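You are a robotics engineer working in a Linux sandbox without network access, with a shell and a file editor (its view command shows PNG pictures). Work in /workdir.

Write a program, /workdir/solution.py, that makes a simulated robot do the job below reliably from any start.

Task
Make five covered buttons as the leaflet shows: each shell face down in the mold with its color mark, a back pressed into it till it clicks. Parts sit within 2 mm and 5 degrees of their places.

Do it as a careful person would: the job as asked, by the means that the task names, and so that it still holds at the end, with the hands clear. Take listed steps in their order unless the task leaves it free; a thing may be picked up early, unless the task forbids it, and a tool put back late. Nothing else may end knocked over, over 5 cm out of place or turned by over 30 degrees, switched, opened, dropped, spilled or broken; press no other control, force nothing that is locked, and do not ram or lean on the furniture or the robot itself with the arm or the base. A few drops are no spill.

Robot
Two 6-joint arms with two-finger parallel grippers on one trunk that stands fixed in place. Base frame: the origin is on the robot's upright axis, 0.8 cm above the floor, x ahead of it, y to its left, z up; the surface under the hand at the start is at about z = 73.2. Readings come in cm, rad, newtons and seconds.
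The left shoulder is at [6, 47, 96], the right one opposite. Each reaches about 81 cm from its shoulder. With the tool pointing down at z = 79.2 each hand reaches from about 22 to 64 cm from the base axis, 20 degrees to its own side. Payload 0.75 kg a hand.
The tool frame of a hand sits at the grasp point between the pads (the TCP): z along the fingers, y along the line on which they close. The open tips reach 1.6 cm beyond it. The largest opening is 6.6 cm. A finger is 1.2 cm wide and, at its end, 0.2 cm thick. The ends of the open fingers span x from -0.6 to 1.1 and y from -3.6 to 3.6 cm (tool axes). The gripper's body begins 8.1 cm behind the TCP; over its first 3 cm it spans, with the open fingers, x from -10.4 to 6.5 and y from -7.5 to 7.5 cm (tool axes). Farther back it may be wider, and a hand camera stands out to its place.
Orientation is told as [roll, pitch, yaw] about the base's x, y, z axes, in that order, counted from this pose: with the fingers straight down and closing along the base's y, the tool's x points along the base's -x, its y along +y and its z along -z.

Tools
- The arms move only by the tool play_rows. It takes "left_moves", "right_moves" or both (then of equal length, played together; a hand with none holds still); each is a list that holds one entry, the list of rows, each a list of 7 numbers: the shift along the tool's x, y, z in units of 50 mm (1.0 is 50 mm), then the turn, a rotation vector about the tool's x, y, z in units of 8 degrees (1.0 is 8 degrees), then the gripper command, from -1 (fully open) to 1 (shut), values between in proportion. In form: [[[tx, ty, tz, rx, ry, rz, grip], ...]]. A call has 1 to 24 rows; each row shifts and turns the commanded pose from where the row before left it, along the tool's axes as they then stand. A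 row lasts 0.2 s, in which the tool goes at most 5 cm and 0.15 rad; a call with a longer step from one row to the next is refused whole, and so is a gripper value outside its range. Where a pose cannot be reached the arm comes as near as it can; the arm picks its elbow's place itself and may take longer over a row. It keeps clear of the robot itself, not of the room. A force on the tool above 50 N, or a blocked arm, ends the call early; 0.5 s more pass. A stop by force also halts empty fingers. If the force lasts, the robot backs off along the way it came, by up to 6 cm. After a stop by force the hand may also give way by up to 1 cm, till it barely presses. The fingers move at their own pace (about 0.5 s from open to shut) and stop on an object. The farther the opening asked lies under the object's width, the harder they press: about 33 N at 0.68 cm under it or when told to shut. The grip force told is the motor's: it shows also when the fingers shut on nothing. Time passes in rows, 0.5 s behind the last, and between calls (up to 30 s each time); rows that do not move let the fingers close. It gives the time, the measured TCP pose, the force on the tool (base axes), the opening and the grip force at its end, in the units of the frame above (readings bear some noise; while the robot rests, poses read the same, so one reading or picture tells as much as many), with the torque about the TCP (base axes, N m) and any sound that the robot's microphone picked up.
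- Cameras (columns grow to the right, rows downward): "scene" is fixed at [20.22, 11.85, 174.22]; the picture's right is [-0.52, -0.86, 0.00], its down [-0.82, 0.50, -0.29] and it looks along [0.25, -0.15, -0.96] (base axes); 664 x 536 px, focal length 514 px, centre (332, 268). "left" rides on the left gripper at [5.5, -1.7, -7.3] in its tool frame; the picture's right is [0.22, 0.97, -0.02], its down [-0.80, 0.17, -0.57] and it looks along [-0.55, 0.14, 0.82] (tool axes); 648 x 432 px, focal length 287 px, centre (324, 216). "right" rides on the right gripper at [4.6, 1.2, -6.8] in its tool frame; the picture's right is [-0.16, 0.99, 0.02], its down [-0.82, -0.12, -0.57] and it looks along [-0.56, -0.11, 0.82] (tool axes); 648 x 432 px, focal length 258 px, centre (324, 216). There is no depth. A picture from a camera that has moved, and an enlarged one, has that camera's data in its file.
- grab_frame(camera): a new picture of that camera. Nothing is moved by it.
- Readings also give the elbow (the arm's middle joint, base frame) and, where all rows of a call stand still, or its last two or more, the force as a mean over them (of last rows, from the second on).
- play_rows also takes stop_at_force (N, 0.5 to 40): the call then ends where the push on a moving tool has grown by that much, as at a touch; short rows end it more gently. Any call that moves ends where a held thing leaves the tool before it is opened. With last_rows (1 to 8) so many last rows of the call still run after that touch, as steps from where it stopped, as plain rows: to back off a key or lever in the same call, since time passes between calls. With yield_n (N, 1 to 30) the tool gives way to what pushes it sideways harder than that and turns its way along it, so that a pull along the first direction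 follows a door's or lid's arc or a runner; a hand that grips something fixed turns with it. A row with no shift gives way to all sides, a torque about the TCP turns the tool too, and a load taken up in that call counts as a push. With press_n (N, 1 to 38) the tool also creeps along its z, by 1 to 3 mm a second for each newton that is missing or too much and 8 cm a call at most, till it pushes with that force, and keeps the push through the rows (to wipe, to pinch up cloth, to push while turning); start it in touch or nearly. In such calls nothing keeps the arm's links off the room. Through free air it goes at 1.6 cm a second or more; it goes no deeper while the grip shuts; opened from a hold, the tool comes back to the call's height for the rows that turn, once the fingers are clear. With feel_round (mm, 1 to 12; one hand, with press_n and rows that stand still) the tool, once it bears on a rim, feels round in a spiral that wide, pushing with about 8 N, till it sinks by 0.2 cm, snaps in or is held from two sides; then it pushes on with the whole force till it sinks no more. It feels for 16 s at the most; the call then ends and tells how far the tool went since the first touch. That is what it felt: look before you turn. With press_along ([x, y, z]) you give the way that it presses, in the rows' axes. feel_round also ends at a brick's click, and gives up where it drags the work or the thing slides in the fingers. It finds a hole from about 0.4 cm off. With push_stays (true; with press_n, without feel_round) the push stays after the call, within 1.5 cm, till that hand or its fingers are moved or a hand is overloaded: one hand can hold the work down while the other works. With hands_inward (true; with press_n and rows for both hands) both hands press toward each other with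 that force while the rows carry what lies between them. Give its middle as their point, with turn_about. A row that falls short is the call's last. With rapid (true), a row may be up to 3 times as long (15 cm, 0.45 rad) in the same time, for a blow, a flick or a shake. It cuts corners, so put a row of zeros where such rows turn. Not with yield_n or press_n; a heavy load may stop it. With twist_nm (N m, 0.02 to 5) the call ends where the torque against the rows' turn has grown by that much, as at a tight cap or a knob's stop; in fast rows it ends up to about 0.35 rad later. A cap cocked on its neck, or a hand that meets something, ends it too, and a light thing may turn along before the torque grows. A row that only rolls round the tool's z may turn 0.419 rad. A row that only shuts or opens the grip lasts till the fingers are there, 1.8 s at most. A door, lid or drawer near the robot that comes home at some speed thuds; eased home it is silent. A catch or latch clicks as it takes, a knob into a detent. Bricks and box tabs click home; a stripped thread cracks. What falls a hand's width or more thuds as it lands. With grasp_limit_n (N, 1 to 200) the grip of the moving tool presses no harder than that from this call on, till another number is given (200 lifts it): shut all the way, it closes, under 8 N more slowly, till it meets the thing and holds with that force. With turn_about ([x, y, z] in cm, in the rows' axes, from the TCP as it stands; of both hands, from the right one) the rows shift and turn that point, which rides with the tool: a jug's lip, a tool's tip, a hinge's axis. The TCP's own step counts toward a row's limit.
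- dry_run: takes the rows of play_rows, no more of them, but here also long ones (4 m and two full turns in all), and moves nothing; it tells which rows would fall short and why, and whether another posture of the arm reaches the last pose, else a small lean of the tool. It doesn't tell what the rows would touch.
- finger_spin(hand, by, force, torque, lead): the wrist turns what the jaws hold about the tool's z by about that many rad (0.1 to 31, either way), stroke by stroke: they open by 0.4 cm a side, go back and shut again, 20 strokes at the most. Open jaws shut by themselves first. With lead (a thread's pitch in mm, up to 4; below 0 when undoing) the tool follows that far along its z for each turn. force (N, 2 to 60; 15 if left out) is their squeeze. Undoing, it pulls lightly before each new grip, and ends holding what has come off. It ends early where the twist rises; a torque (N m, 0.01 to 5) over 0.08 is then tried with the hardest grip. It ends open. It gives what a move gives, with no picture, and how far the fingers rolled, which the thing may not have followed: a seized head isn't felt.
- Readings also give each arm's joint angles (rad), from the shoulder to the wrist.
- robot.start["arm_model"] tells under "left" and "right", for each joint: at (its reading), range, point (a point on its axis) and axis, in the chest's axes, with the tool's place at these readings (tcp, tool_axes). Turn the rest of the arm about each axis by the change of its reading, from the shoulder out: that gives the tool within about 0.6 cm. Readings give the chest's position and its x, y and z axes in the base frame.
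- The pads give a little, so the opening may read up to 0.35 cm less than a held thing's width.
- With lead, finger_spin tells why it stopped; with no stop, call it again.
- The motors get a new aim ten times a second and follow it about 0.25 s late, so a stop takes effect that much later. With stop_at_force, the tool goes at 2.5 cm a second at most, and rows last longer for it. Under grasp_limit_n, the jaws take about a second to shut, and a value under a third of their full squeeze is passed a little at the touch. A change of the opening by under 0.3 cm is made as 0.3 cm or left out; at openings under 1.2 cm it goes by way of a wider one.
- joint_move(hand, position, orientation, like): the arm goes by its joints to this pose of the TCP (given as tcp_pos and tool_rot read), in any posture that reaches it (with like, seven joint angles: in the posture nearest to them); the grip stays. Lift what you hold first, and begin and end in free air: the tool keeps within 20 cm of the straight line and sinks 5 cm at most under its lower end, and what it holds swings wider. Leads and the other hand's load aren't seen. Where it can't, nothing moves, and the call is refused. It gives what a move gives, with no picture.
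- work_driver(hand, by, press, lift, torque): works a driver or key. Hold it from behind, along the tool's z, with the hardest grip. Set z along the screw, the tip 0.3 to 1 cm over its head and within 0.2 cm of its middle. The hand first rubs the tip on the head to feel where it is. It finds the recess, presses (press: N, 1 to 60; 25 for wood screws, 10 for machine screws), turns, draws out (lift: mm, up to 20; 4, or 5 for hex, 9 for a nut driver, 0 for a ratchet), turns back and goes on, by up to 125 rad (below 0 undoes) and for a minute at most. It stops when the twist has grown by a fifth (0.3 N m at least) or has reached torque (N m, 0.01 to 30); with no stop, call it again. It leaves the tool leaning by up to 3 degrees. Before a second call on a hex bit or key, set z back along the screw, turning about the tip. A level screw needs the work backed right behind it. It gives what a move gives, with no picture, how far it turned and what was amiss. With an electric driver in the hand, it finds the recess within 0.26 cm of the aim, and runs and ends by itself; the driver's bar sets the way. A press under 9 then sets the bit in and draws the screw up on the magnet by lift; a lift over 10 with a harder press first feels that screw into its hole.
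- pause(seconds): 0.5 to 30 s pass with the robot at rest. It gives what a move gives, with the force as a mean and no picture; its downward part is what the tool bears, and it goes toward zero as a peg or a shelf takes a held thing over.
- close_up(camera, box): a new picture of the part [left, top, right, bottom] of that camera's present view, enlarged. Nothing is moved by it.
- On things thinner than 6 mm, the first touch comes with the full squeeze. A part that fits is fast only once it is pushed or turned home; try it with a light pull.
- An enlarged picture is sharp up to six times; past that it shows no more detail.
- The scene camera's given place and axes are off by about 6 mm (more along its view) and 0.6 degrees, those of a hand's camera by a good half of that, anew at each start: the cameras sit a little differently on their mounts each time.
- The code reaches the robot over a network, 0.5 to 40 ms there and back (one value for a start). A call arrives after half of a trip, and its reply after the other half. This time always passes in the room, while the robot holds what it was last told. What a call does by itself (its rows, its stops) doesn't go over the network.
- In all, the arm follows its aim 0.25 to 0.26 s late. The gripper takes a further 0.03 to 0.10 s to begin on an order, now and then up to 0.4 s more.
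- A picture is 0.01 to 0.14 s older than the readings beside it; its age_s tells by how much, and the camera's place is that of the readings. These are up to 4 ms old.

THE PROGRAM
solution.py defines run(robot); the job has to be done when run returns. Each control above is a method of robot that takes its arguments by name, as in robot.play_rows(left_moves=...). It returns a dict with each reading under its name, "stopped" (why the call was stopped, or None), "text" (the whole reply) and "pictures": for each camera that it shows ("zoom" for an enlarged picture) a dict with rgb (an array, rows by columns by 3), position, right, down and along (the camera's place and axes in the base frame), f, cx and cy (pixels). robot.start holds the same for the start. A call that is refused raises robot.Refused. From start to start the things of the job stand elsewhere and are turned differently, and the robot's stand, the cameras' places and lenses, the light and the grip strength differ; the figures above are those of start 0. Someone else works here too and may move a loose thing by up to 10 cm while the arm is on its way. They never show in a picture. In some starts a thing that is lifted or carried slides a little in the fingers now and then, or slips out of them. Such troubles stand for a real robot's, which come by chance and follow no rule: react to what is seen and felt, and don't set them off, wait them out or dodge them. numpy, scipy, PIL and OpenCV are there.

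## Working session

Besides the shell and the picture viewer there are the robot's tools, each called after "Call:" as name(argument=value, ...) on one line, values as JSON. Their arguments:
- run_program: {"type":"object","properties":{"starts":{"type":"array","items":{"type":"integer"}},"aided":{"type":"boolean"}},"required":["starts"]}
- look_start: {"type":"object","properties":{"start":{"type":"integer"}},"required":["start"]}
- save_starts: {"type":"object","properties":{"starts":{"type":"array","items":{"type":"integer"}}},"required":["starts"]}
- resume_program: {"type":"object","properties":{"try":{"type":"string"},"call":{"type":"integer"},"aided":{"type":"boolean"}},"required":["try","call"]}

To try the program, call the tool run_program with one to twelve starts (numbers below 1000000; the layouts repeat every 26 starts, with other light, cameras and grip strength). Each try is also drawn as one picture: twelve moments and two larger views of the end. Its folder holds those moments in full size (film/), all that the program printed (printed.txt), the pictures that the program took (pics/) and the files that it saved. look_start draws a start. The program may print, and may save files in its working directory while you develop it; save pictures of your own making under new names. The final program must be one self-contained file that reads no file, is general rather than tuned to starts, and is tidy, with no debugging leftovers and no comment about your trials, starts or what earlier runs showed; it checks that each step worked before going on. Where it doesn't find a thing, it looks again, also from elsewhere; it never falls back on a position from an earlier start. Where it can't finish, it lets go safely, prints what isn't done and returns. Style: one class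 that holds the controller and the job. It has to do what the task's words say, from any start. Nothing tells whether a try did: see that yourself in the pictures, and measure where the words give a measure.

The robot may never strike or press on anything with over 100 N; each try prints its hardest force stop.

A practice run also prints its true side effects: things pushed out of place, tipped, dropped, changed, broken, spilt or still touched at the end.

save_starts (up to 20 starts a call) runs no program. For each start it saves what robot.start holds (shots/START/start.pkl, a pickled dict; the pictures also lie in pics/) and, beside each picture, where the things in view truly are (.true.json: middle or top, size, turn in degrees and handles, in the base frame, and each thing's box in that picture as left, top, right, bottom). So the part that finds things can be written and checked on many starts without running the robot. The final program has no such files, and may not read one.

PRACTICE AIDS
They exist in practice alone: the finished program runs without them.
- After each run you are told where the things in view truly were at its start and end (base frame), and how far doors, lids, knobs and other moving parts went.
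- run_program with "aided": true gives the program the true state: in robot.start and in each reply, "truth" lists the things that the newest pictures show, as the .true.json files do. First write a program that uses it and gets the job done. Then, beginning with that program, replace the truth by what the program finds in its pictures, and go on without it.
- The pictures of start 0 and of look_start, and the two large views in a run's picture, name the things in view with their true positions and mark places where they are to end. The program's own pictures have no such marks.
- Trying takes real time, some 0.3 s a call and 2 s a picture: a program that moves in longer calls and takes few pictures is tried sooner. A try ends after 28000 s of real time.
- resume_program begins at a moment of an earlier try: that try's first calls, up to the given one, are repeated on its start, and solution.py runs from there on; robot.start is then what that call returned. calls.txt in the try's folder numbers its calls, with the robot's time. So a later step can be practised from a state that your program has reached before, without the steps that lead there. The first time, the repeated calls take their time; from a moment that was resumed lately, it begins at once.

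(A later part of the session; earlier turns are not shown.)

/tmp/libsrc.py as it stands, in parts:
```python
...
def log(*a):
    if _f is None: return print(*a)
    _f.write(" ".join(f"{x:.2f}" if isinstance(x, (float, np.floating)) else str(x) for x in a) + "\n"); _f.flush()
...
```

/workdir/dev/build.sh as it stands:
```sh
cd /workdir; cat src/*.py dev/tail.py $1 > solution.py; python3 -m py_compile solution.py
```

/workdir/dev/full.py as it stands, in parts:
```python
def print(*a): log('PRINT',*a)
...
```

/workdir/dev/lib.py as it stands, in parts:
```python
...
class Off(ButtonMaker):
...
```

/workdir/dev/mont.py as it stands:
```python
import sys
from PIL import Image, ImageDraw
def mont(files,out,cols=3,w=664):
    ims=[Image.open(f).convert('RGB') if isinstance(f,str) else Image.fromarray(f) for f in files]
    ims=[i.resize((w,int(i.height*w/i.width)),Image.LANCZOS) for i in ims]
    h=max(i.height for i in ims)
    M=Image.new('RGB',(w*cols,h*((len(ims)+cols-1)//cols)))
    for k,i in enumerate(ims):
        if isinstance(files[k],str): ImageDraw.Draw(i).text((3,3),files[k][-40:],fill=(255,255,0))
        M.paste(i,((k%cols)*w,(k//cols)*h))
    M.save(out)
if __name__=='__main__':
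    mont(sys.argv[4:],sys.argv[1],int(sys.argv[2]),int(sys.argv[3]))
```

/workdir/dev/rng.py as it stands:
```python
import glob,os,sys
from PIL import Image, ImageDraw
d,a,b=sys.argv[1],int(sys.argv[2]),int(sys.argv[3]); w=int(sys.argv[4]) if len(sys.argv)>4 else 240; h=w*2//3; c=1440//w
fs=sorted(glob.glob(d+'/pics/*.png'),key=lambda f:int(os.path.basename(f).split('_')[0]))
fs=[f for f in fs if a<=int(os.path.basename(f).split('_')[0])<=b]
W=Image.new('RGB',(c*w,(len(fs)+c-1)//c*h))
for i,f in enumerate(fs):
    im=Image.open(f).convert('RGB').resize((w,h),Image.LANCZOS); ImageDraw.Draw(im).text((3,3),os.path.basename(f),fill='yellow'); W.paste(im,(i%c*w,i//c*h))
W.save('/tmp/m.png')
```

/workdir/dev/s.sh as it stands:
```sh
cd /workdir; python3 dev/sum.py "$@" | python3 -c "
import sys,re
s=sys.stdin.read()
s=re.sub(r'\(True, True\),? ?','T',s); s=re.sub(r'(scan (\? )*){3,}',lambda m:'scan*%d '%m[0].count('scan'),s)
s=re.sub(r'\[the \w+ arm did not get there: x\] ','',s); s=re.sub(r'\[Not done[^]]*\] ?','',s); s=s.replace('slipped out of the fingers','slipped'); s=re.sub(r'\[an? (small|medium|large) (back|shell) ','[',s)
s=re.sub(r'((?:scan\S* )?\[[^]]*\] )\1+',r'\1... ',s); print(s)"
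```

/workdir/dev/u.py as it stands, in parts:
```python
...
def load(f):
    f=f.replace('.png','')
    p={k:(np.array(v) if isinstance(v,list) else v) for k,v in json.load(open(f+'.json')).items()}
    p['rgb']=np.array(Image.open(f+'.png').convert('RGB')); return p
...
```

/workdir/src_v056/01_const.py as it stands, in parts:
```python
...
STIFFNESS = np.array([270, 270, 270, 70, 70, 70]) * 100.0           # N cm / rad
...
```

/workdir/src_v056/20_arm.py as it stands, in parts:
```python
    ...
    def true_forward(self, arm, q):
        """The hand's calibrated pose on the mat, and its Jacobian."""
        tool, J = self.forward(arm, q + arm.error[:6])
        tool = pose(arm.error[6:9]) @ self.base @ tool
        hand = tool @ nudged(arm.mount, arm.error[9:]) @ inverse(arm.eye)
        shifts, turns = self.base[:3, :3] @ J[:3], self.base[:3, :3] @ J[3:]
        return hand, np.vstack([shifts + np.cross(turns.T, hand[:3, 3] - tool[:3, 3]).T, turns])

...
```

Call:
run_program(starts=[275,276,277,278,279,280,281])

```text
start 275: the program ran to its end; ended at 550 s after 544 calls; force stops 0; side effects: none; picture: runs/058_start275/film.png
truly, at the start (base frame, cm): mold block middle [55.4, 4.1, 74.9], turned -86.0 degrees; button shell middle [59.1, 32.8, 75.7], turned -86.0 degrees; button shell middle [50.9, 24.1, 75.7], turned -86.0 degrees; button shell middle [68.0, 28.7, 75.7], turned -86.0 degrees; button shell middle [50.5, 32.9, 75.7], turned -91.0 degrees; button shell middle [59.7, 24.8, 75.7], turned -86.0 degrees; small button back middle [48.5, -14.4, 74.1], turned 166.0 degrees; medium button back middle [54.3, -29.4, 75.1], turned 178.0 degrees; large button back middle [66.0, -30.2, 75.1], turned 56.0 degrees; medium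 button back middle [55.8, -16.0, 75.1], turned -76.0 degrees; small button back middle [53.4, -25.6, 75.1], turned 134.0 degrees; backs board middle [63.9, -21.2, 74.0], turned -86.0 degrees; shell board middle [58.8, 31.0, 74.4], turned -86.0 degrees
truly, at the end (base frame, cm): mold block middle [55.2, 4.1, 74.9], turned -86.0 degrees; button shell middle [55.2, 14.5, 76.1], turned -92.0 degrees; button shell middle [55.5, 9.9, 76.1], turned -123.0 degrees; button shell middle [55.8, 4.1, 76.1], turned -104.0 degrees; button shell middle [56.4, -1.6, 76.1], turned 143.0 degrees; button shell middle [56.7, -6.3, 76.1], turned -116.0 degrees; small button back middle [55.2, 14.5, 76.9], turned -85.0 degrees; medium button back middle [56.4, -1.6, 76.9], turned 100.0 degrees; large button back middle [55.8, 4.1, 76.9], turned 96.0 degrees; medium button back middle [55.5, 9.9, 76.9], turned -85.0 degrees; small button back middle [56.7, -6.3, 76.9], turned 94.0 degrees; shell board middle [58.8, 31.0, 74.4], turned -86.0 degrees; folded yellow t-shirt middle [55.1, 59.8, 76.6], turned -84.0 degrees; folded yellow t-shirt middle [56.0, 60.3, 74.5], turned -87.0 degrees; backs board middle [63.9, -21.2, 74.0], turned -86.0 degrees
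All five buttons are made.

start 276: the program ran to its end; ended at 496 s after 518 calls; force stops 0; side effects: none; picture: runs/058_start276/film.png
truly, at the start (base frame, cm): mold block middle [52.8, -0.6, 76.4], turned -93.0 degrees; button shell middle [60.2, 27.2, 77.1], turned -93.0 degrees; button shell middle [51.4, 19.9, 77.1], turned -93.0 degrees; button shell middle [67.9, 22.1, 77.1], turned -93.0 degrees; button shell middle [51.8, 27.7, 77.1], turned -93.0 degrees; button shell middle [59.8, 19.5, 77.1], turned -93.0 degrees; small button back middle [43.1, -24.0, 75.5], turned 172.0 degrees; medium button back middle [53.6, -37.7, 76.1], turned -79.0 degrees; large button back middle [65.2, -25.1, 76.5], turned -108.0 degrees; medium button back middle [49.2, -21.2, 76.5], turned -83.0 degrees; small button back middle [62.6, -35.9, 76.5], turned -57.0 degrees; folded yellow t-shirt middle [59.8, 54.6, 78.0], turned -92.0 degrees; folded yellow t-shirt middle [60.9, 54.9, 75.8], turned -95.0 degrees; backs board middle [56.8, -27.4, 75.3], turned -93.0 degrees
truly, at the end (base frame, cm): mold block middle [52.8, -0.6, 76.4], turned -93.0 degrees; button shell middle [54.2, 11.1, 77.7], turned -109.0 degrees; button shell middle [53.9, 5.8, 77.7], turned -92.0 degrees; button shell middle [53.5, -0.7, 77.7], turned -128.0 degrees; button shell middle [53.3, -7.2, 77.7], turned -153.0 degrees; button shell middle [53.0, -12.4, 77.7], turned -144.0 degrees; small button back middle [54.2, 11.1, 78.6], turned -93.0 degrees; medium button back middle [53.3, -7.2, 78.6], turned 86.0 degrees; large button back middle [53.5, -0.7, 78.6], turned -93.0 degrees; medium button back middle [53.9, 5.8, 78.6], turned -92.0 degrees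; small button back middle [53.0, -12.4, 78.6], turned 87.0 degrees; backs board middle [56.8, -27.4, 75.3], turned -93.0 degrees; shell board middle [59.7, 25.5, 75.7], turned -93.0 degrees; folded yellow t-shirt middle [59.8, 54.6, 78.0], turned -92.0 degrees; folded yellow t-shirt middle [60.9, 54.9, 75.8], turned -95.0 degrees
All five buttons are made.

start 277: the program ran to its end; ended at 464 s after 468 calls; force stops 0; side effects: none; picture: runs/058_start277/film.png
truly, at the start (base frame, cm): mold block middle [46.8, 0.9, 74.6], turned -85.0 degrees; button shell middle [50.2, 29.5, 75.3], turned -85.0 degrees; button shell middle [42.3, 21.3, 75.3], turned -85.0 degrees; button shell middle [58.7, 25.8, 75.3], turned -85.0 degrees; button shell middle [41.6, 28.8, 75.3], turned -85.0 degrees; button shell middle [50.8, 22.0, 75.3], turned -85.0 degrees; small button back middle [44.8, -32.7, 74.8], turned -113.0 degrees; medium button back middle [67.3, -13.8, 73.8], turned -9.0 degrees; large button back middle [57.6, -30.8, 74.8], turned -163.0 degrees; medium button back middle [45.8, -20.2, 74.8], turned -70.0 degrees; small button back middle [43.1, -24.9, 74.8], turned 81.0 degrees; backs board middle [54.2, -24.6, 73.7], turned -80.0 degrees; shell board middle [49.9, 27.8, 74.0], turned -85.0 degrees
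truly, at the end (base frame, cm): mold block middle [46.8, 0.9, 74.6], turned -85.0 degrees; button shell middle [46.6, 12.2, 75.9], turned -108.0 degrees; button shell middle [47.1, 7.1, 75.9], turned -80.0 degrees; button shell middle [47.6, 1.0, 75.9], turned -119.0 degrees; button shell middle [48.1, -5.1, 75.9], turned -9.0 degrees; button shell middle [48.5, -10.1, 75.9], turned -150.0 degrees; small button back middle [48.5, -10.1, 76.8], turned -86.0 degrees; medium button back middle [48.1, -5.1, 76.8], turned 95.0 degrees; large button back middle [47.6, 1.0, 76.8], turned -85.0 degrees; medium button back middle [47.1, 7.1, 76.8], turned -85.0 degrees; small button back middle [46.6, 12.2, 76.8], turned 94.0 degrees; shell board middle [49.9, 27.8, 74.0], turned -85.0 degrees; backs board middle [54.2, -24.6, 73.7], turned -80.0 degrees
Trying again: a small back is not where it was
All five buttons are made.

start 278: the program ran to its end; ended at 420 s after 450 calls; force stops 0; side effects: none; picture: runs/058_start278/film.png
truly, at the start (base frame, cm): mold block middle [48.0, -11.1, 76.3], turned -104.0 degrees; button shell middle [60.6, 15.1, 77.0], turned -104.0 degrees; button shell middle [50.6, 8.7, 77.0], turned -104.0 degrees; button shell middle [66.9, 8.2, 77.0], turned -104.0 degrees; button shell middle [52.6, 17.1, 77.0], turned 49.0 degrees; button shell middle [58.5, 6.7, 77.0], turned -104.0 degrees; small button back middle [36.6, -32.9, 76.5], turned -4.0 degrees; medium button back middle [48.8, -32.5, 76.5], turned -79.0 degrees; large button back middle [39.9, -45.2, 76.5], turned -7.0 degrees; medium button back middle [37.3, -28.6, 76.5], turned -33.0 degrees; small button back middle [43.1, -45.8, 76.5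], turned -62.0 degrees; backs board middle [47.0, -38.1, 75.5], turned -104.0 degrees; shell board middle [59.7, 13.3, 75.7], turned -104.0 degrees; button leaflet middle [78.0, -20.2, 88.4], turned -107.0 degrees
truly, at the end (base frame, cm): mold block middle [48.0, -11.1, 76.3], turned -104.0 degrees; button shell middle [51.3, -1.2, 77.5], turned -126.0 degrees; button shell middle [50.1, -5.7, 77.5], turned -84.0 degrees; button shell middle [48.7, -11.3, 77.5], turned -130.0 degrees; button shell middle [47.4, -16.8, 77.5], turned -7.0 degrees; button shell middle [46.3, -21.3, 77.5], turned 161.0 degrees; small button back middle [51.3, -1.2, 78.3], turned -104.0 degrees; medium button back middle [47.4, -16.8, 78.3], turned -103.0 degrees; large button back middle [48.7, -11.3, 78.3], turned 75.0 degrees; medium button back middle [50.1, -5.7, 78.3], turned 76.0 degrees; small button back middle [46.3, -21.3, 78.3], turned 75.0 degrees; backs board middle [47.0, -38.1, 75.5], turned -104.0 degrees; folded yellow t-shirt middle [65.3, 41.9, 78.1], turned -103.0 degrees; shell board middle [59.7, 13.3, 75.7], turned -104.0 degrees; folded yellow t-shirt middle [66.3, 42.0, 76.0], turned -105.0 degrees
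All five buttons are made.

start 279: the program ran to its end; ended at 480 s after 481 calls; force stops 0; side effects: none; picture: runs/058_start279/film.png
truly, at the start (base frame, cm): mold block middle [43.5, 8.4, 74.7], turned -81.0 degrees; button shell middle [44.9, 37.3, 75.4], turned -81.0 degrees; button shell middle [38.4, 27.8, 75.4], turned -81.0 degrees; button shell middle [53.2, 33.5, 75.4], turned -81.0 degrees; button shell middle [37.1, 36.1, 75.4], turned -81.0 degrees; button shell middle [46.2, 29.1, 75.4], turned -81.0 degrees; small button back middle [50.8, -24.5, 74.9], turned -19.0 degrees; medium button back middle [52.5, -11.0, 74.9], turned -56.0 degrees; large button back middle [59.1, -21.4, 74.9], turned 172.0 degrees; medium button back middle [42.4, -14.4, 74.9], turned 76.0 degrees; small button back middle [66.5, -13.3, 73.9], turned -155.0 degrees; backs board middle [53.0, -17.0, 73.8], turned -81.0 degrees; shell board middle [44.8, 35.4, 74.1], turned -81.0 degrees
truly, at the end (base frame, cm): mold block middle [43.5, 8.4, 74.7], turned -81.0 degrees; button shell middle [42.7, 18.7, 75.9], turned -100.0 degrees; button shell middle [43.4, 14.1, 75.9], turned -96.0 degrees; button shell middle [44.2, 8.4, 75.9], turned -102.0 degrees; button shell middle [45.2, 2.9, 75.9], turned -177.0 degrees; button shell middle [45.9, -1.7, 75.9], turned -163.0 degrees; small button back middle [45.9, -1.7, 76.7], turned 99.0 degrees; medium button back middle [43.4, 14.1, 76.7], turned 99.0 degrees; large button back middle [44.2, 8.4, 76.7], turned -81.0 degrees; medium button back middle [45.2, 2.9, 76.7], turned 98.0 degrees; small button back middle [42.7, 18.7, 76.7], turned -81.0 degrees; shell board middle [44.8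, 35.4, 74.1], turned -81.0 degrees; folded yellow t-shirt middle [38.9, 63.8, 76.4], turned -80.0 degrees; backs board middle [53.0, -17.0, 73.8], turned -81.0 degrees; folded yellow t-shirt middle [39.8, 64.4, 74.3], turned -82.0 degrees
Trying again: a small back is not where it was
All five buttons are made.

start 280: the program ran to its end; ended at 430 s after 440 calls; force stops 0; side effects: none; picture: runs/058_start280/film.png
truly, at the start (base frame, cm): mold block middle [46.6, 0.4, 75.9], turned -95.0 degrees; button shell middle [55.2, 28.0, 76.6], turned -95.0 degrees; button shell middle [46.1, 20.9, 76.6], turned -95.0 degrees; button shell middle [62.6, 22.6, 76.6], turned -95.0 degrees; button shell middle [46.9, 28.8, 76.6], turned -95.0 degrees; button shell middle [54.4, 20.1, 76.6], turned -95.0 degrees; small button back middle [41.8, -27.5, 76.0], turned -95.0 degrees; medium button back middle [47.3, -33.7, 76.0], turned 113.0 degrees; large button back middle [53.4, -35.4, 76.0], turned 43.0 degrees; medium button back middle [37.5, -31.6, 76.0], turned 11.0 degrees; small button back middle [40.3, -20.8, 76.0], turned -37.0 degrees; backs board middle [49.6, -26.5, 74.8], turned -95.0 degrees; shell board middle [54.6, 26.3, 75.2], turned -95.0 degrees
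truly, at the end (base frame, cm): mold block middle [46.6, 0.4, 75.9], turned -95.0 degrees; button shell middle [48.5, 12.1, 77.3], turned -107.0 degrees; button shell middle [48.0, 6.8, 77.3], turned -97.0 degrees; button shell middle [47.5, 0.4, 77.3], turned -125.0 degrees; button shell middle [46.9, -6.1, 77.3], turned 164.0 degrees; button shell middle [46.4, -11.4, 77.3], turned -57.0 degrees; small button back middle [46.4, -11.4, 78.2], turned -96.0 degrees; medium button back middle [46.9, -6.1, 78.2], turned -94.0 degrees; large button back middle [47.5, 0.4, 78.2], turned 85.0 degrees; medium button back middle [48.0, 6.8, 78.2], turned -95.0 degrees; small button back middle [48.5, 12.1, 78.2], turned 85.0 degrees; backs board middle [49.6, -26.5, 74.8], turned -95.0 degrees; shell board middle [54.6, 26.3, 75.2], turned -95.0 degrees; folded yellow t-shirt middle [55.8, 55.3, 77.5], turned -94.0 degrees; folded yellow t-shirt middle [56.9, 55.7, 75.3], turned -97.0 degrees
Trying again: a small back is not where it was
All five buttons are made.

start 281: the program ran to its end; ended at 850 s after 852 calls; force stops 0; side effects: none; picture: runs/058_start281/film.png
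truly, at the start (base frame, cm): mold block middle [55.6, -3.3, 76.3], turned -82.0 degrees; button shell middle [57.4, 25.5, 77.0], turned -82.0 degrees; button shell middle [50.8, 16.3, 77.0], turned -82.0 degrees; button shell middle [65.5, 21.7, 77.0], turned -82.0 degrees; button shell middle [49.6, 24.4, 77.0], turned -82.0 degrees; button shell middle [58.6, 17.4, 77.0], turned -82.0 degrees; small button back middle [55.8, -28.5, 76.4], turned -106.0 degrees; medium button back middle [72.7, -36.9, 76.4], turned 29.0 degrees; large button back middle [55.6, -36.1, 76.4], turned -67.0 degrees; medium button back middle [65.0, -38.6, 76.4], turned -81.0 degrees; small button back middle [56.0, -20.1, 76.4], turned 94.0 degrees; folded yellow t-shirt middle [51.7, 52.2, 78.0], turned -81.0 degrees; folded yellow t-shirt middle [52.7, 52.7, 75.9], turned -83.0 degrees
truly, at the end (base frame, cm): mold block middle [55.6, -3.4, 76.3], turned -82.0 degrees; button shell middle [54.9, 7.3, 77.5], turned -87.0 degrees; button shell middle [55.4, 2.6, 77.5], turned -53.0 degrees; button shell middle [56.3, -3.3, 77.5], turned -68.0 degrees; button shell middle [57.1, -9.0, 77.5], turned -153.0 degrees; button shell middle [57.8, -13.7, 77.5], turned -133.0 degrees; small button back middle [57.8, -13.7, 78.3], turned -81.0 degrees; medium button back middle [57.1, -9.0, 78.3], turned 98.0 degrees; large button back middle [56.3, -3.3, 78.3], turned -78.0 degrees; medium button back middle [55.4, 2.6, 78.3], turned -80.0 degrees; small button back middle [54.9, 7.3, 78.3], turned 101.0 degrees; folded yellow t-shirt middle [51.7, 52.2, 78.0], turned -81.0 degrees; folded yellow t-shirt middle [52.7, 52.7, 75.9], turned -83.0 degrees; shell board middle [57.3, 23.7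, 75.7], turned -82.0 degrees; backs board middle [66.1, -29.3, 75.4], turned -88.0 degrees
Trying again: the back does not click
Trying again: the back does not click
Trying again: the back does not click
Trying again: the back does not click
All five buttons are made.
```

```bash
cd /workdir && sh dev/build.sh "dev/full.py"
```

```text
(no output)
```

Call:
run_program(starts=[275,281], aided=true)

```text
start 275: the program ran to its end; ended at 537 s after 541 calls; force stops 0; side effects: none; picture: runs/059_start275/film.png
truly, at the start (base frame, cm): mold block middle [55.4, 4.1, 74.9], turned -86.0 degrees; button shell middle [59.1, 32.8, 75.7], turned -86.0 degrees; button shell middle [50.9, 24.1, 75.7], turned -86.0 degrees; button shell middle [68.0, 28.7, 75.7], turned -86.0 degrees; button shell middle [50.5, 32.9, 75.7], turned -91.0 degrees; button shell middle [59.7, 24.8, 75.7], turned -86.0 degrees; small button back middle [48.5, -14.4, 74.1], turned 166.0 degrees; medium button back middle [54.3, -29.4, 75.1], turned 178.0 degrees; large button back middle [66.0, -30.2, 75.1], turned 56.0 degrees; medium button back middle [55.8, -16.0, 75.1], turned -76.0 degrees; small button back middle [53.4, -25.6, 75.1], turned 134.0 degrees; backs board middle [63.9, -21.2, 74.0], turned -86.0 degrees; shell board middle [58.8, 31.0, 74.4], turned -86.0 degrees
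truly, at the end (base frame, cm): mold block middle [55.3, 4.2, 74.9], turned -85.0 degrees; button shell middle [55.2, 14.6, 76.1], turned -92.0 degrees; button shell middle [55.6, 10.0, 76.1], turned -128.0 degrees; button shell middle [56.1, 4.3, 76.1], turned -101.0 degrees; button shell middle [56.5, -1.6, 76.1], turned 139.0 degrees; button shell middle [56.9, -6.2, 76.1], turned -118.0 degrees; small button back middle [55.2, 14.6, 76.9], turned -85.0 degrees; medium button back middle [56.5, -1.6, 76.9], turned 95.0 degrees; large button back middle [56.1, 4.3, 76.9], turned 96.0 degrees; medium button back middle [55.6, 10.0, 76.9], turned -84.0 degrees; small button back middle [56.9, -6.2, 76.9], turned 92.0 degrees; shell board middle [58.8, 31.0, 74.4], turned -86.0 degrees; folded yellow t-shirt middle [55.1, 59.8, 76.6], turned -84.0 degrees; folded yellow t-shirt middle [56.0, 60.3, 74.5], turned -87.0 degrees; backs board middle [63.9, -21.2, 74.0], turned -86.0 degrees

start 281: the program ran to its end; ended at 673 s after 686 calls; force stops 0; side effects: none; picture: runs/059_start281/film.png
truly, at the start (base frame, cm): mold block middle [55.6, -3.3, 76.3], turned -82.0 degrees; button shell middle [57.4, 25.5, 77.0], turned -82.0 degrees; button shell middle [50.8, 16.3, 77.0], turned -82.0 degrees; button shell middle [65.5, 21.7, 77.0], turned -82.0 degrees; button shell middle [49.6, 24.4, 77.0], turned -82.0 degrees; button shell middle [58.6, 17.4, 77.0], turned -82.0 degrees; small button back middle [55.8, -28.5, 76.4], turned -106.0 degrees; medium button back middle [72.7, -36.9, 76.4], turned 29.0 degrees; large button back middle [55.6, -36.1, 76.4], turned -67.0 degrees; medium button back middle [65.0, -38.6, 76.4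], turned -81.0 degrees; small button back middle [56.0, -20.1, 76.4], turned 94.0 degrees; folded yellow t-shirt middle [51.7, 52.2, 78.0], turned -81.0 degrees; folded yellow t-shirt middle [52.7, 52.7, 75.9], turned -83.0 degrees
truly, at the end (base frame, cm): mold block middle [55.6, -3.4, 76.3], turned -82.0 degrees; button shell middle [54.9, 7.2, 77.5], turned -83.0 degrees; button shell middle [55.5, 2.5, 77.5], turned -52.0 degrees; button shell middle [56.3, -3.2, 77.5], turned -62.0 degrees; button shell middle [57.1, -9.1, 77.5], turned -133.0 degrees; button shell middle [57.8, -13.7, 77.5], turned -126.0 degrees; small button back middle [57.8, -13.7, 78.3], turned -82.0 degrees; medium button back middle [57.1, -9.1, 78.3], turned -79.0 degrees; large button back middle [56.3, -3.2, 78.3], turned -82.0 degrees; medium button back middle [55.5, 2.5, 78.3], turned 100.0 degrees; small button back middle [54.9, 7.2, 78.3], turned 99.0 degrees; folded yellow t-shirt middle [51.7, 52.2, 78.0], turned -81.0 degrees; folded yellow t-shirt middle [52.7, 52.7, 75.9], turned -83.0 degrees; shell board middle [57.3, 23.7, 75.7], turned -82.0 degrees; backs board middle [66.1, -29.3, 75.4], turned -88.0 degrees
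```

```bash
cd /workdir && cat src/*.py > solution.py; sh dev/s.sh runs/059_*; awk '/complete.*mold-6.2 back/{s++} /complete.*mold0.0 shell/{if(s==1)s=2} s==1' runs/059_start275/log.txt | cut -c1-150 | sed 's/  */ /g'
```

```text
== runs/059_start275 | 32 11.2s scan scan l1p10 | 79 -11.2s l7p10> r3p25 | 142 11.2b scan r6p5> l1p15 
 218 -11.2b r29p25E S[-0.05, -0.04, 0.08] 86.8 t0.0 | 259 6.2s l2p20 ? | 290 -6.2s l5p35 | 320 6.2b r8p15> l2p20 | 392 -6.2b r31p40E HT0.26/1 | 436 0.0s l2p30 
 471 0.0b r11p25> l5p35 S[-0.03, 0.15, 0.03] 90.8 t0.0 
 540 0.0b [All five buttons are made.] 
 END 0.9313 [[26.1, 8.4, 2.7]] [TTTTT]
== runs/059_start281 | 32 11.2s scan scan l2p20 ? | 78 -11.2s l6p15> r2p20 
 136 11.2b scan r8p10> l2p25 STRAIGHTENn=214 | 226 -11.2b r4p25 | 271 6.2s l3p30 | 303 -6.2s l6p5> r2p20 | 364 6.2b r14p20k14> l4p35 
 434 -6.2b r6p40 [the back does not click] scan r27p25E | 568 0.0s l6p40 | 603 0.0b r32p-25E 
 684 0.0b [All five buttons are made.] 
 END 0.9448 [[26.5, 8.5, 2.7]] [TTTTT]

complete n=392 t=384 cpu=50 mold-6.2 back
take n=392 t=384 cpu=50 medium back mold-6.2
 route 392 medium back mold-6.2 -> plan(right 30.6 w1.2 pitch40 skew0 z0.51 rest=False)
 rec v397 medium back 1 ([ 51.24 -33.32 1.27] yaw -6.3 tilt 0.1 0.76) true [ 51.06 -32.91] d3.0 yaw 174 tilt 0
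 stays 399 True part 0.46 [-0.02 -0.04 0.02]
 settle 401 2 [0.14 0. 0.07] Fz 2.50
 settle 404 3 [ 0.07 -0.04 -0.02] Fz 2.30
 grip 405 1.10 24.80
press_back n=405 t=401 cpu=53 right mold-6.2
 fit_block 409 (v409) 0.25 -> ([55.68 -0. 2.69] yaw -0.0 tilt 0.0 0.55)
 fit_block 410 (v409 v410) 0.08 -> ([55.63 -0.01 2.72] yaw 0.1 tilt 0.0 0.54)
 fit_block 410 (v410) 0.08 -> ([55.61 -0.01 2.73] yaw 0.2 tilt 0.0 0.55)
 held 411 True [0.24 0.72 0.72] [ 0. -0.05 0.26] [-0. -1. 0.] [55.78 -5.53 5.91] yaw 90.1 tilt 0.3 true [55.51 -5.06] d3.0 yaw 91 tilt 0
 stays 413 True block 0.55 [-0.02 -0.03 0.01]
 settle 420 7 [-0.04 -0.06 0.08] Fz 3.60
 settle 422 2 [ 0.04 0.06 -0.05] Fz 3.00
 press 423 [0.05 0.01 0.13] [-3.3, -3.9, 8.0]
 press 424 [ 0.07 -0.02 0.1 ] [-7.5, -8.6, 12.2]
 press 425 [ 0.07 -0.01 0.04] [-2.0, -1.6, 15.0]
 press 426 [ 0.06 -0.03 -0.05] [7.0, 8.2, 16.6]
 press 427 [-0.1 -0.19 -0.43] [10.9, 12.6, 19.4]
 !! call 428 None ['heard: snap']
 press 428 [-0.12 -0.19 -0.53] [0.4, 0.0, 22.0]
 press 429 [-0.11 -0.19 -0.54] [12.4, 14.7, 24.9]
 grip 432 2.40 0.10
 rec v436 medium back 1 ([55.61 -5.81 3.05] yaw -91.1 tilt 0.1 0.68) true [55.39 -5.35] d3.0 yaw 91 tilt 0
 SEATED medium back mold-6.2 [-0.03 -0.03 0. ] yaw 88.7 tilt 0.0
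```

```bash
cd /workdir && awk '/complete.*mold-6.2 back/{s++} /complete.*mold0.0 shell/{if(s==1)s=2} s==1' runs/059_start281/log.txt | grep -v 'fit_block\|colour' | cut -c1-120 | sed 's/  */ /g' | head -62; echo; awk '/complete.*mold0.0 back/{s++} /complete.*mold11.2 shell/{if(s==1)s=2} s==1' runs/059_start281/log.txt | grep -v 'fit_block\|colour' | cut -c1-120 | sed 's/  */ /g' | tail -42
```

```text
complete n=434 t=414 cpu=39 mold-6.2 back
take n=434 t=414 cpu=39 medium back mold-6.2
 route 434 medium back mold-6.2 -> plan(right 6.0 w0.5 pitch40 skew0 z0.51 rest=False)
 rec v439 medium back 1 ([ 64.6 -45.78 1.3 ] yaw -159.8 tilt 0.1 0.75) true [ 64.33 -45.56] d3.0 yaw 21 tilt 0
 stays 441 True part 0.54 [-0.03 0.01 -0.04]
 settle 442 1 [-0. 0. 0.] Fz 3.10
 settle 448 6 [-0.07 0.03 -0.12] Fz -3.90
 grip 449 0.37 32.40
press_back n=449 t=431 cpu=39 right mold-6.2
 held 454 True [0.67 0.67 0.67] [0.05 0.02 0.01] [0. 0. 0.] [ 52.87 -16.03 5.95] yaw 90.0 tilt 0.4 true [ 52.58 -15
 stays 456 True block 0.49 [-0.03 0.01 0.02]
 settle 462 6 [-0.03 0.05 0.04] Fz -5.60
 settle 465 3 [-0.06 -0.06 -0.06] Fz 4.40
 press 466 [ 0.03 -0.07 0.09] [-12.4, -6.3, 9.0]
 press 467 [ 0.03 -0.06 0.08] [-0.7, 0.2, 11.7]
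 press 468 [ 0.05 -0.06 0.06] [-10.4, -4.3, 15.3]
 press 469 [ 0.08 -0.04 0.06] [-13.0, -5.6, 19.6]
 press 470 [ 0.08 -0.05 0.05] [-8.3, -3.8, 23.3]
 spot_block 473 v473 (0.94) -> ([53.51 -9.97 2.74] yaw -2.0 tilt 0.0 0.96)
 held 475 True [0.68 0.68 0.68] [ 0.04 -0. -0. ] [0. 0. 0.] [ 52.88 -16.14 5.7 ] yaw 89.9 tilt 1.0 true [ 52.56 
 stays 477 True block 0.47 [-0.03 0.01 0.05]
 settle 478 1 [0.05 0.02 0.1 ] Fz 2.60
 settle 481 3 [0.08 0.06 0.06] Fz 4.50
 press 482 [-0.07 0.02 0.08] [-11.3, -4.9, 9.8]
 press 483 [-0.09 0.02 0.06] [-10.8, -4.2, 14.3]
 press 484 [-0.1 0.04 0.05] [-6.5, -3.5, 17.2]
 press 485 [-0.1 0.04 0.05] [0.7, -0.5, 21.5]
 press 486 [-0.1 0.03 0.04] [4.5, 1.2, 24.6]
 press 487 [-0.08 0.05 0.09] [-13.0, -6.3, 6.4]
 held 491 True [0.68 0.68 0.67] [ 0.04 -0.02 -0.03] [0. 0. 0.] [ 52.82 -16.2 5.27] yaw 90.0 tilt 1.4 true [ 52.56 
 stays 493 True block 0.57 [ 0.01 0.02 -0.01]
 settle 499 6 [ 0.02 -0.01 0.17] Fz 2.10
 settle 501 2 [-0.04 -0.02 0.01] Fz 4.10
 press 502 [-0.05 0. 0.13] [-4.4, -2.9, 7.4]
 press 503 [-0.01 0.04 0.1 ] [10.8, 4.3, 11.7]
 press 504 [0.01 0.04 0.11] [1.6, 1.1, 14.6]
 press 505 [0. 0.03 0.1 ] [1.9, 0.1, 18.7]
 press 506 [0. 0.03 0.09] [0.4, 0.5, 23.2]
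 press 507 [-0.02 0.03 0.09] [-12.5, -5.7, 27.0]
PRINT Trying again: the back does not click
drop_off n=508 t=483 cpu=42 right
 held 510 True [0.65 0.65 0.64] [ 0.05 -0.02 -0.04] [ 0. -0. 0.] [ 53.24 -15.96 3.2 ] yaw 89.0 tilt 0.4 true [ 52.
 settle 516 2 [ 0.04 -0.01 0.02] Fz 3.10
 grip 518 1.64 0.10
scan n=522 t=503 cpu=42 left back
 rec v524 medium back 1 ([33.88 -3.97 0.36] yaw 165.3 tilt 0.3 0.73) true [33.58 -3.75] d3.0 yaw -15 tilt 0
take n=524 t=503 cpu=44 medium back mold-6.2
 route 524 medium back mold-6.2 -> plan(right 26.9 w1.2 pitch25 skew0 z0.42 rest=False)
 rec v529 medium back 1 ([33.9 -3.99 0.31] yaw 165.0 tilt 0.3 0.77) true [33.58 -3.75] d3.0 yaw -15 tilt 0
 stays 531 True part 0.52 [-0.02 -0.03 0.04]
 settle 532 1 [0.03 0.08 0.18] Fz 3.70
 settle 534 2 [0.06 0.02 0.02] Fz 2.50
 grip 535 1.12 32.70
press_back n=535 t=518 cpu=47 right mold-6.2
 held 540 True [0.69 0.69 0.69] [ 0.01 0.04 -0.03] [ 1. 0. -0.] [ 53.07 -16.27 6.19] yaw 90.0 tilt 0.2 true [ 52.
 stays 542 True block 0.64 [-0. 0.02 0.02]
 settle 550 8 [ 0.01 0.02 -0.04] Fz 2.60
 settle 552 2 [-0.03 -0.07 -0.05] Fz 4.20
 press 553 [-0. -0.06 0.15] [-4.8, -4.9, 7.9]
 press 554 [ 0.02 -0.06 0.13] [9.0, 8.0, 12.3]
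 press 555 [-0. -0.08 0.13] [-7.9, -6.2, 14.9]
 press 556 [-0.03 -0.11 0.13] [-2.8, -2.1, 20.1]

take n=603 t=580 cpu=49 large back mold0.0
 route 603 large back mold0.0 -> plan(right 32.4 w1.2 pitch-25 skew0 z0.42 rest=False)
 rec v610 large back 1 ([ 47.86 -42.58 1.29] yaw 105.2 tilt 0.2 0.85) true [ 47.51 -42.38] d4.0 yaw -75 tilt 0
 stays 612 True part 0.82 [-0. 0. 0.02]
 settle 613 1 [-0.03 0.02 -0.03] Fz 2.80
 settle 615 2 [-0.02 -0.04 0.02] Fz 3.90
 grip 616 1.12 32.70
press_back n=616 t=601 cpu=52 right mold0.0
 held 623 True [0.88 0.86 0.85] [-0.01 0.03 -0.06] [0. 0. 0.] [53.57 -9.94 7.56] yaw 89.7 tilt 1.6 true [53.23 -9.7
 stays 625 True block 0.62 [ 0.01 -0.01 0. ]
 settle 628 3 [-0.03 0.01 -0.05] Fz -4.20
 settle 631 3 [-0.04 -0.04 0.09] Fz 3.40
 press 632 [ 0.02 -0.07 0.23] [-11.0, -10.6, 9.2]
 press 633 [ 0.04 -0.03 0.2 ] [-12.1, -11.7, 12.8]
 press 634 [ 0.02 -0.02 0.16] [10.4, 10.4, 15.3]
 press 635 [-0.01 -0.05 0.15] [0.8, 2.2, 18.7]
 press 636 [-0.08 -0.13 0.11] [-5.5, -6.4, 22.4]
 press 637 [-0.09 -0.14 0.1 ] [9.2, 9.2, 26.6]
 held 642 True [0.83 0.83 0.83] [-0.03 0.06 -0.12] [2. 1. 0.] [ 53. -10.38 5.59] yaw 90.1 tilt 1.2 true [ 52.67 
 stays 644 True block 0.63 [-0.01 -0.02 -0. ]
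 settle 648 4 [ 0.04 -0. -0.03] Fz 1.90
 settle 651 3 [ 0.02 0.04 -0.05] Fz 2.40
 press 653 [-0.12 -0.06 0.18] [16.7, 16.2, 8.8]
 press 654 [-0.11 -0.08 0.17] [-3.6, -5.3, 12.9]
 press 655 [-0.13 -0.08 0.16] [16.2, 15.4, 16.0]
 press 656 [-0.11 -0.09 0.15] [-5.7, -6.5, 18.1]
 press 657 [-0.09 -0.12 0.16] [-3.0, -5.0, 22.0]
 held 662 True [0.85 0.85 0.86] [ 0.01 0.04 -0.11] [ 3. 1. -0.] [ 52.92 -10.34 5.66] yaw 90.2 tilt 1.7 true [ 52.
 stays 664 True block 0.62 [-0. -0.02 0. ]
 settle 669 5 [0.06 0.05 0.07] Fz -4.20
 press 672 [0.05 0.07 0.36] [-10.4, -10.8, 5.2]
 settle 672 3 [0.05 0.07 0.14] Fz 5.20
 press 673 [-0.05 0. 0.13] [-10.4, -11.4, 9.2]
 press 674 [-0.06 -0.01 0.11] [-9.9, -10.9, 12.9]
 press 675 [-0.05 -0. 0.08] [1.8, 1.1, 16.9]
 press 676 [-0.09 -0.04 0.08] [-4.1, -6.1, 20.7]
 !! call 677 None ['heard: snap']
 press 677 [-0.07 -0.07 -0.03] [14.1, 13.9, 24.3]
 press 678 [-0.03 -0. -0.01] [-0.3, -1.1, 6.4]
 grip 680 2.42 0.00
 rec v684 large back 1 ([ 53.11 -10.16 3.12] yaw -90.5 tilt 0.5 0.85) true [52.81 -9.9 ] d4.0 yaw -90 tilt 0
 SEATED large back mold0.0 [-0.05 -0. 0.06] yaw 89.6 tilt 0.0
```

```bash
cd /workdir/dev && cat > t_281.py <<'E'
from lib import *
D=pickle.load(open('/workdir/runs/059_start281/views.pkl','rb')); S=pickle.load(open('/workdir/runs/059_start281/steps.pkl','rb'))
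b=Off(.945); b.base=D['base']; b.arms=D['arms']; arm=b.arms[1]
np.set_printoptions(precision=3)
print(arm.limits.T)
for n,a,st in S:
    if n in (462,478,499,550,628,648,669):
        q,aim=st[-1][:2]; J=b.true_forward(arm,q)[1]; push=-J[2]/STIFFNESS
        k=np.where(push>0,arm.limits[:,1]-aim,arm.limits[:,0]-aim)/push
        print(n,'q',q,'lead',aim-q,'\n   Jz',np.round(J[2]),'N to limit',np.round(k))
E
python3 t_281.py
```

```text
[[-3.054 -1.815  0.035 -3.054 -1.833 -3.054]
 [ 3.054  1.222  3.107  3.054  2.199  3.054]]
462 q [ 0.427  1.171  0.631  0.731  1.244 -1.517] lead [-0.001 -0.     0.003  0.001 -0.012 -0.005] 
   Jz [  0. -63. -33.  13.  -1.   0.] N to limit [     inf      22.    2021.    2065.    7706. 5311841.]
478 q [ 0.428  1.166  0.639  0.735  1.231 -1.525] lead [ 0.004  0.004  0.005 -0.006  0.004  0.003] 
   Jz [  0. -63. -33.  13.  -1.  -0.] N to limit [      inf       22.     1999.     2065.     6721. 20362172.]
499 q [ 0.428  1.17   0.633  0.73   1.239 -1.518] lead [ 0.004 -0.005  0.013  0.005 -0.012 -0.003] 
   Jz [  0. -63. -33.  13.  -1.   0.] N to limit [      inf       24.     2006.     2074.     7240. 14920702.]
550 q [ 0.707  1.007  0.86  -0.297  0.983  0.684] lead [ 0.001 -0.002  0.013 -0.002 -0.011  0.003] 
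   Jz [  0. -64. -36.  -5.  -6.  -0.] N to limit [     inf      92.    1696.    4811.    1411. 1702696.]
628 q [ 0.79   1.172  0.536 -0.281  1.137 -2.431] lead [ 0.002 -0.011  0.027 -0.004 -0.02   0.008] 
   Jz [  0. -67. -37.  -6.  -7.   0.] N to limit [     inf      24.    1853.    4173.    1113. 2331030.]
648 q [ 0.79   1.176  0.533 -0.282  1.132 -2.427] lead [ 0.003 -0.018  0.033  0.005 -0.001  0.007] 
   Jz [  0. -67. -37.  -6.  -7.   0.] N to limit [     inf      25.    1848.    4155.    1091. 3631600.]
669 q [ 0.79   1.176  0.528 -0.278  1.135 -2.431] lead [ 0.004 -0.008  0.032 -0.005 -0.014  0.012] 
   Jz [  0. -67. -37.  -6.  -7.  -0.] N to limit [      inf 2.200e+01 1.849e+03 4.211e+03 1.089e+03 1.370e+11]/workdir/dev/t_281.py:9: RuntimeWarning: divide by zero encountered in divide
  k=np.where(push>0,arm.limits[:,1]-aim,arm.limits[:,0]-aim)/push
```

```bash
cd /workdir && python3 dev/rng.py runs/058_start275 425 485 240; awk '/complete.*mold-11.2 back/{s++} /complete.*mold6.2 shell/{if(s==1)s=2} s==1' runs/059_start275/log.txt | grep 'held\|rec \|SEAT' | cut -c1-170 | sed 's/  */ /g'; cd dev; cat > t_yaw.py <<'E'
import glob,re,numpy as np
R={True:[],False:[]}
for f in sorted(glob.glob('../runs/0[2-5]*/log.txt')):
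    if int(f.split('/')[2][:3])<27 or '055_' in f: continue
    w=None; first=None
    for l in open(f):
        m=re.search(r'route.*plan\(\w+ (\S+) w(\S+)',l)
        if m: w=float(m[2])
        if l.startswith('press_back'): first=True
        if first and l.strip().startswith('rec') and ' back 1 ' in l:
            y=float(re.search(r'yaw (\S+)',l)[1]); first=False; R[w>1].append((y-blk+45)%90-45)
        if l.startswith(('scan','PRINT')): first=False
        if 'fit_block' in l: blk=float(re.search(r'yaw (\S+)',l)[1])
for k,v in R.items():
    v=np.abs(v); print('end' if k else 'side',len(v),np.percentile(v,[50,80,90,95]).round(1),np.sort(v)[-8:].round(1))
E
python3 t_yaw.py
```

```text
 rec v223 small back 1 ([ 50.64 -29.48 1.3 ] yaw 129.8 tilt 0.4 0.79) true [ 50.44 -29.05] d2.2 yaw 130 tilt 0
 held 234 True [0.77 0.77 0.77] [-0.02 0.02 0.1 ] [ 0. -1. -0.] [ 55.4 -10.17 6. ] yaw 90.6 tilt 0.9 true [55.17 -9.75] d2.2 yaw 91 tilt 1
 rec v259 small back 1 ([ 55.63 -10.45 3.1 ] yaw 87.0 tilt 0.4 0.77) true [55.35 -9.96] d2.2 yaw 88 tilt 0
 SEATED small back mold-11.2 [-0.05 -0.04 0.08] yaw 86.8 tilt 0.0
end 21 [0.9 2.4 3.  4. ] [1.9 2.  2.1 2.4 2.8 3.  4.  4.3]
side 275 [0.4 1.  1.8 3.1] [ 5.   7.6  8.2 17.3 31.1 31.1 31.2 31.4]
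```

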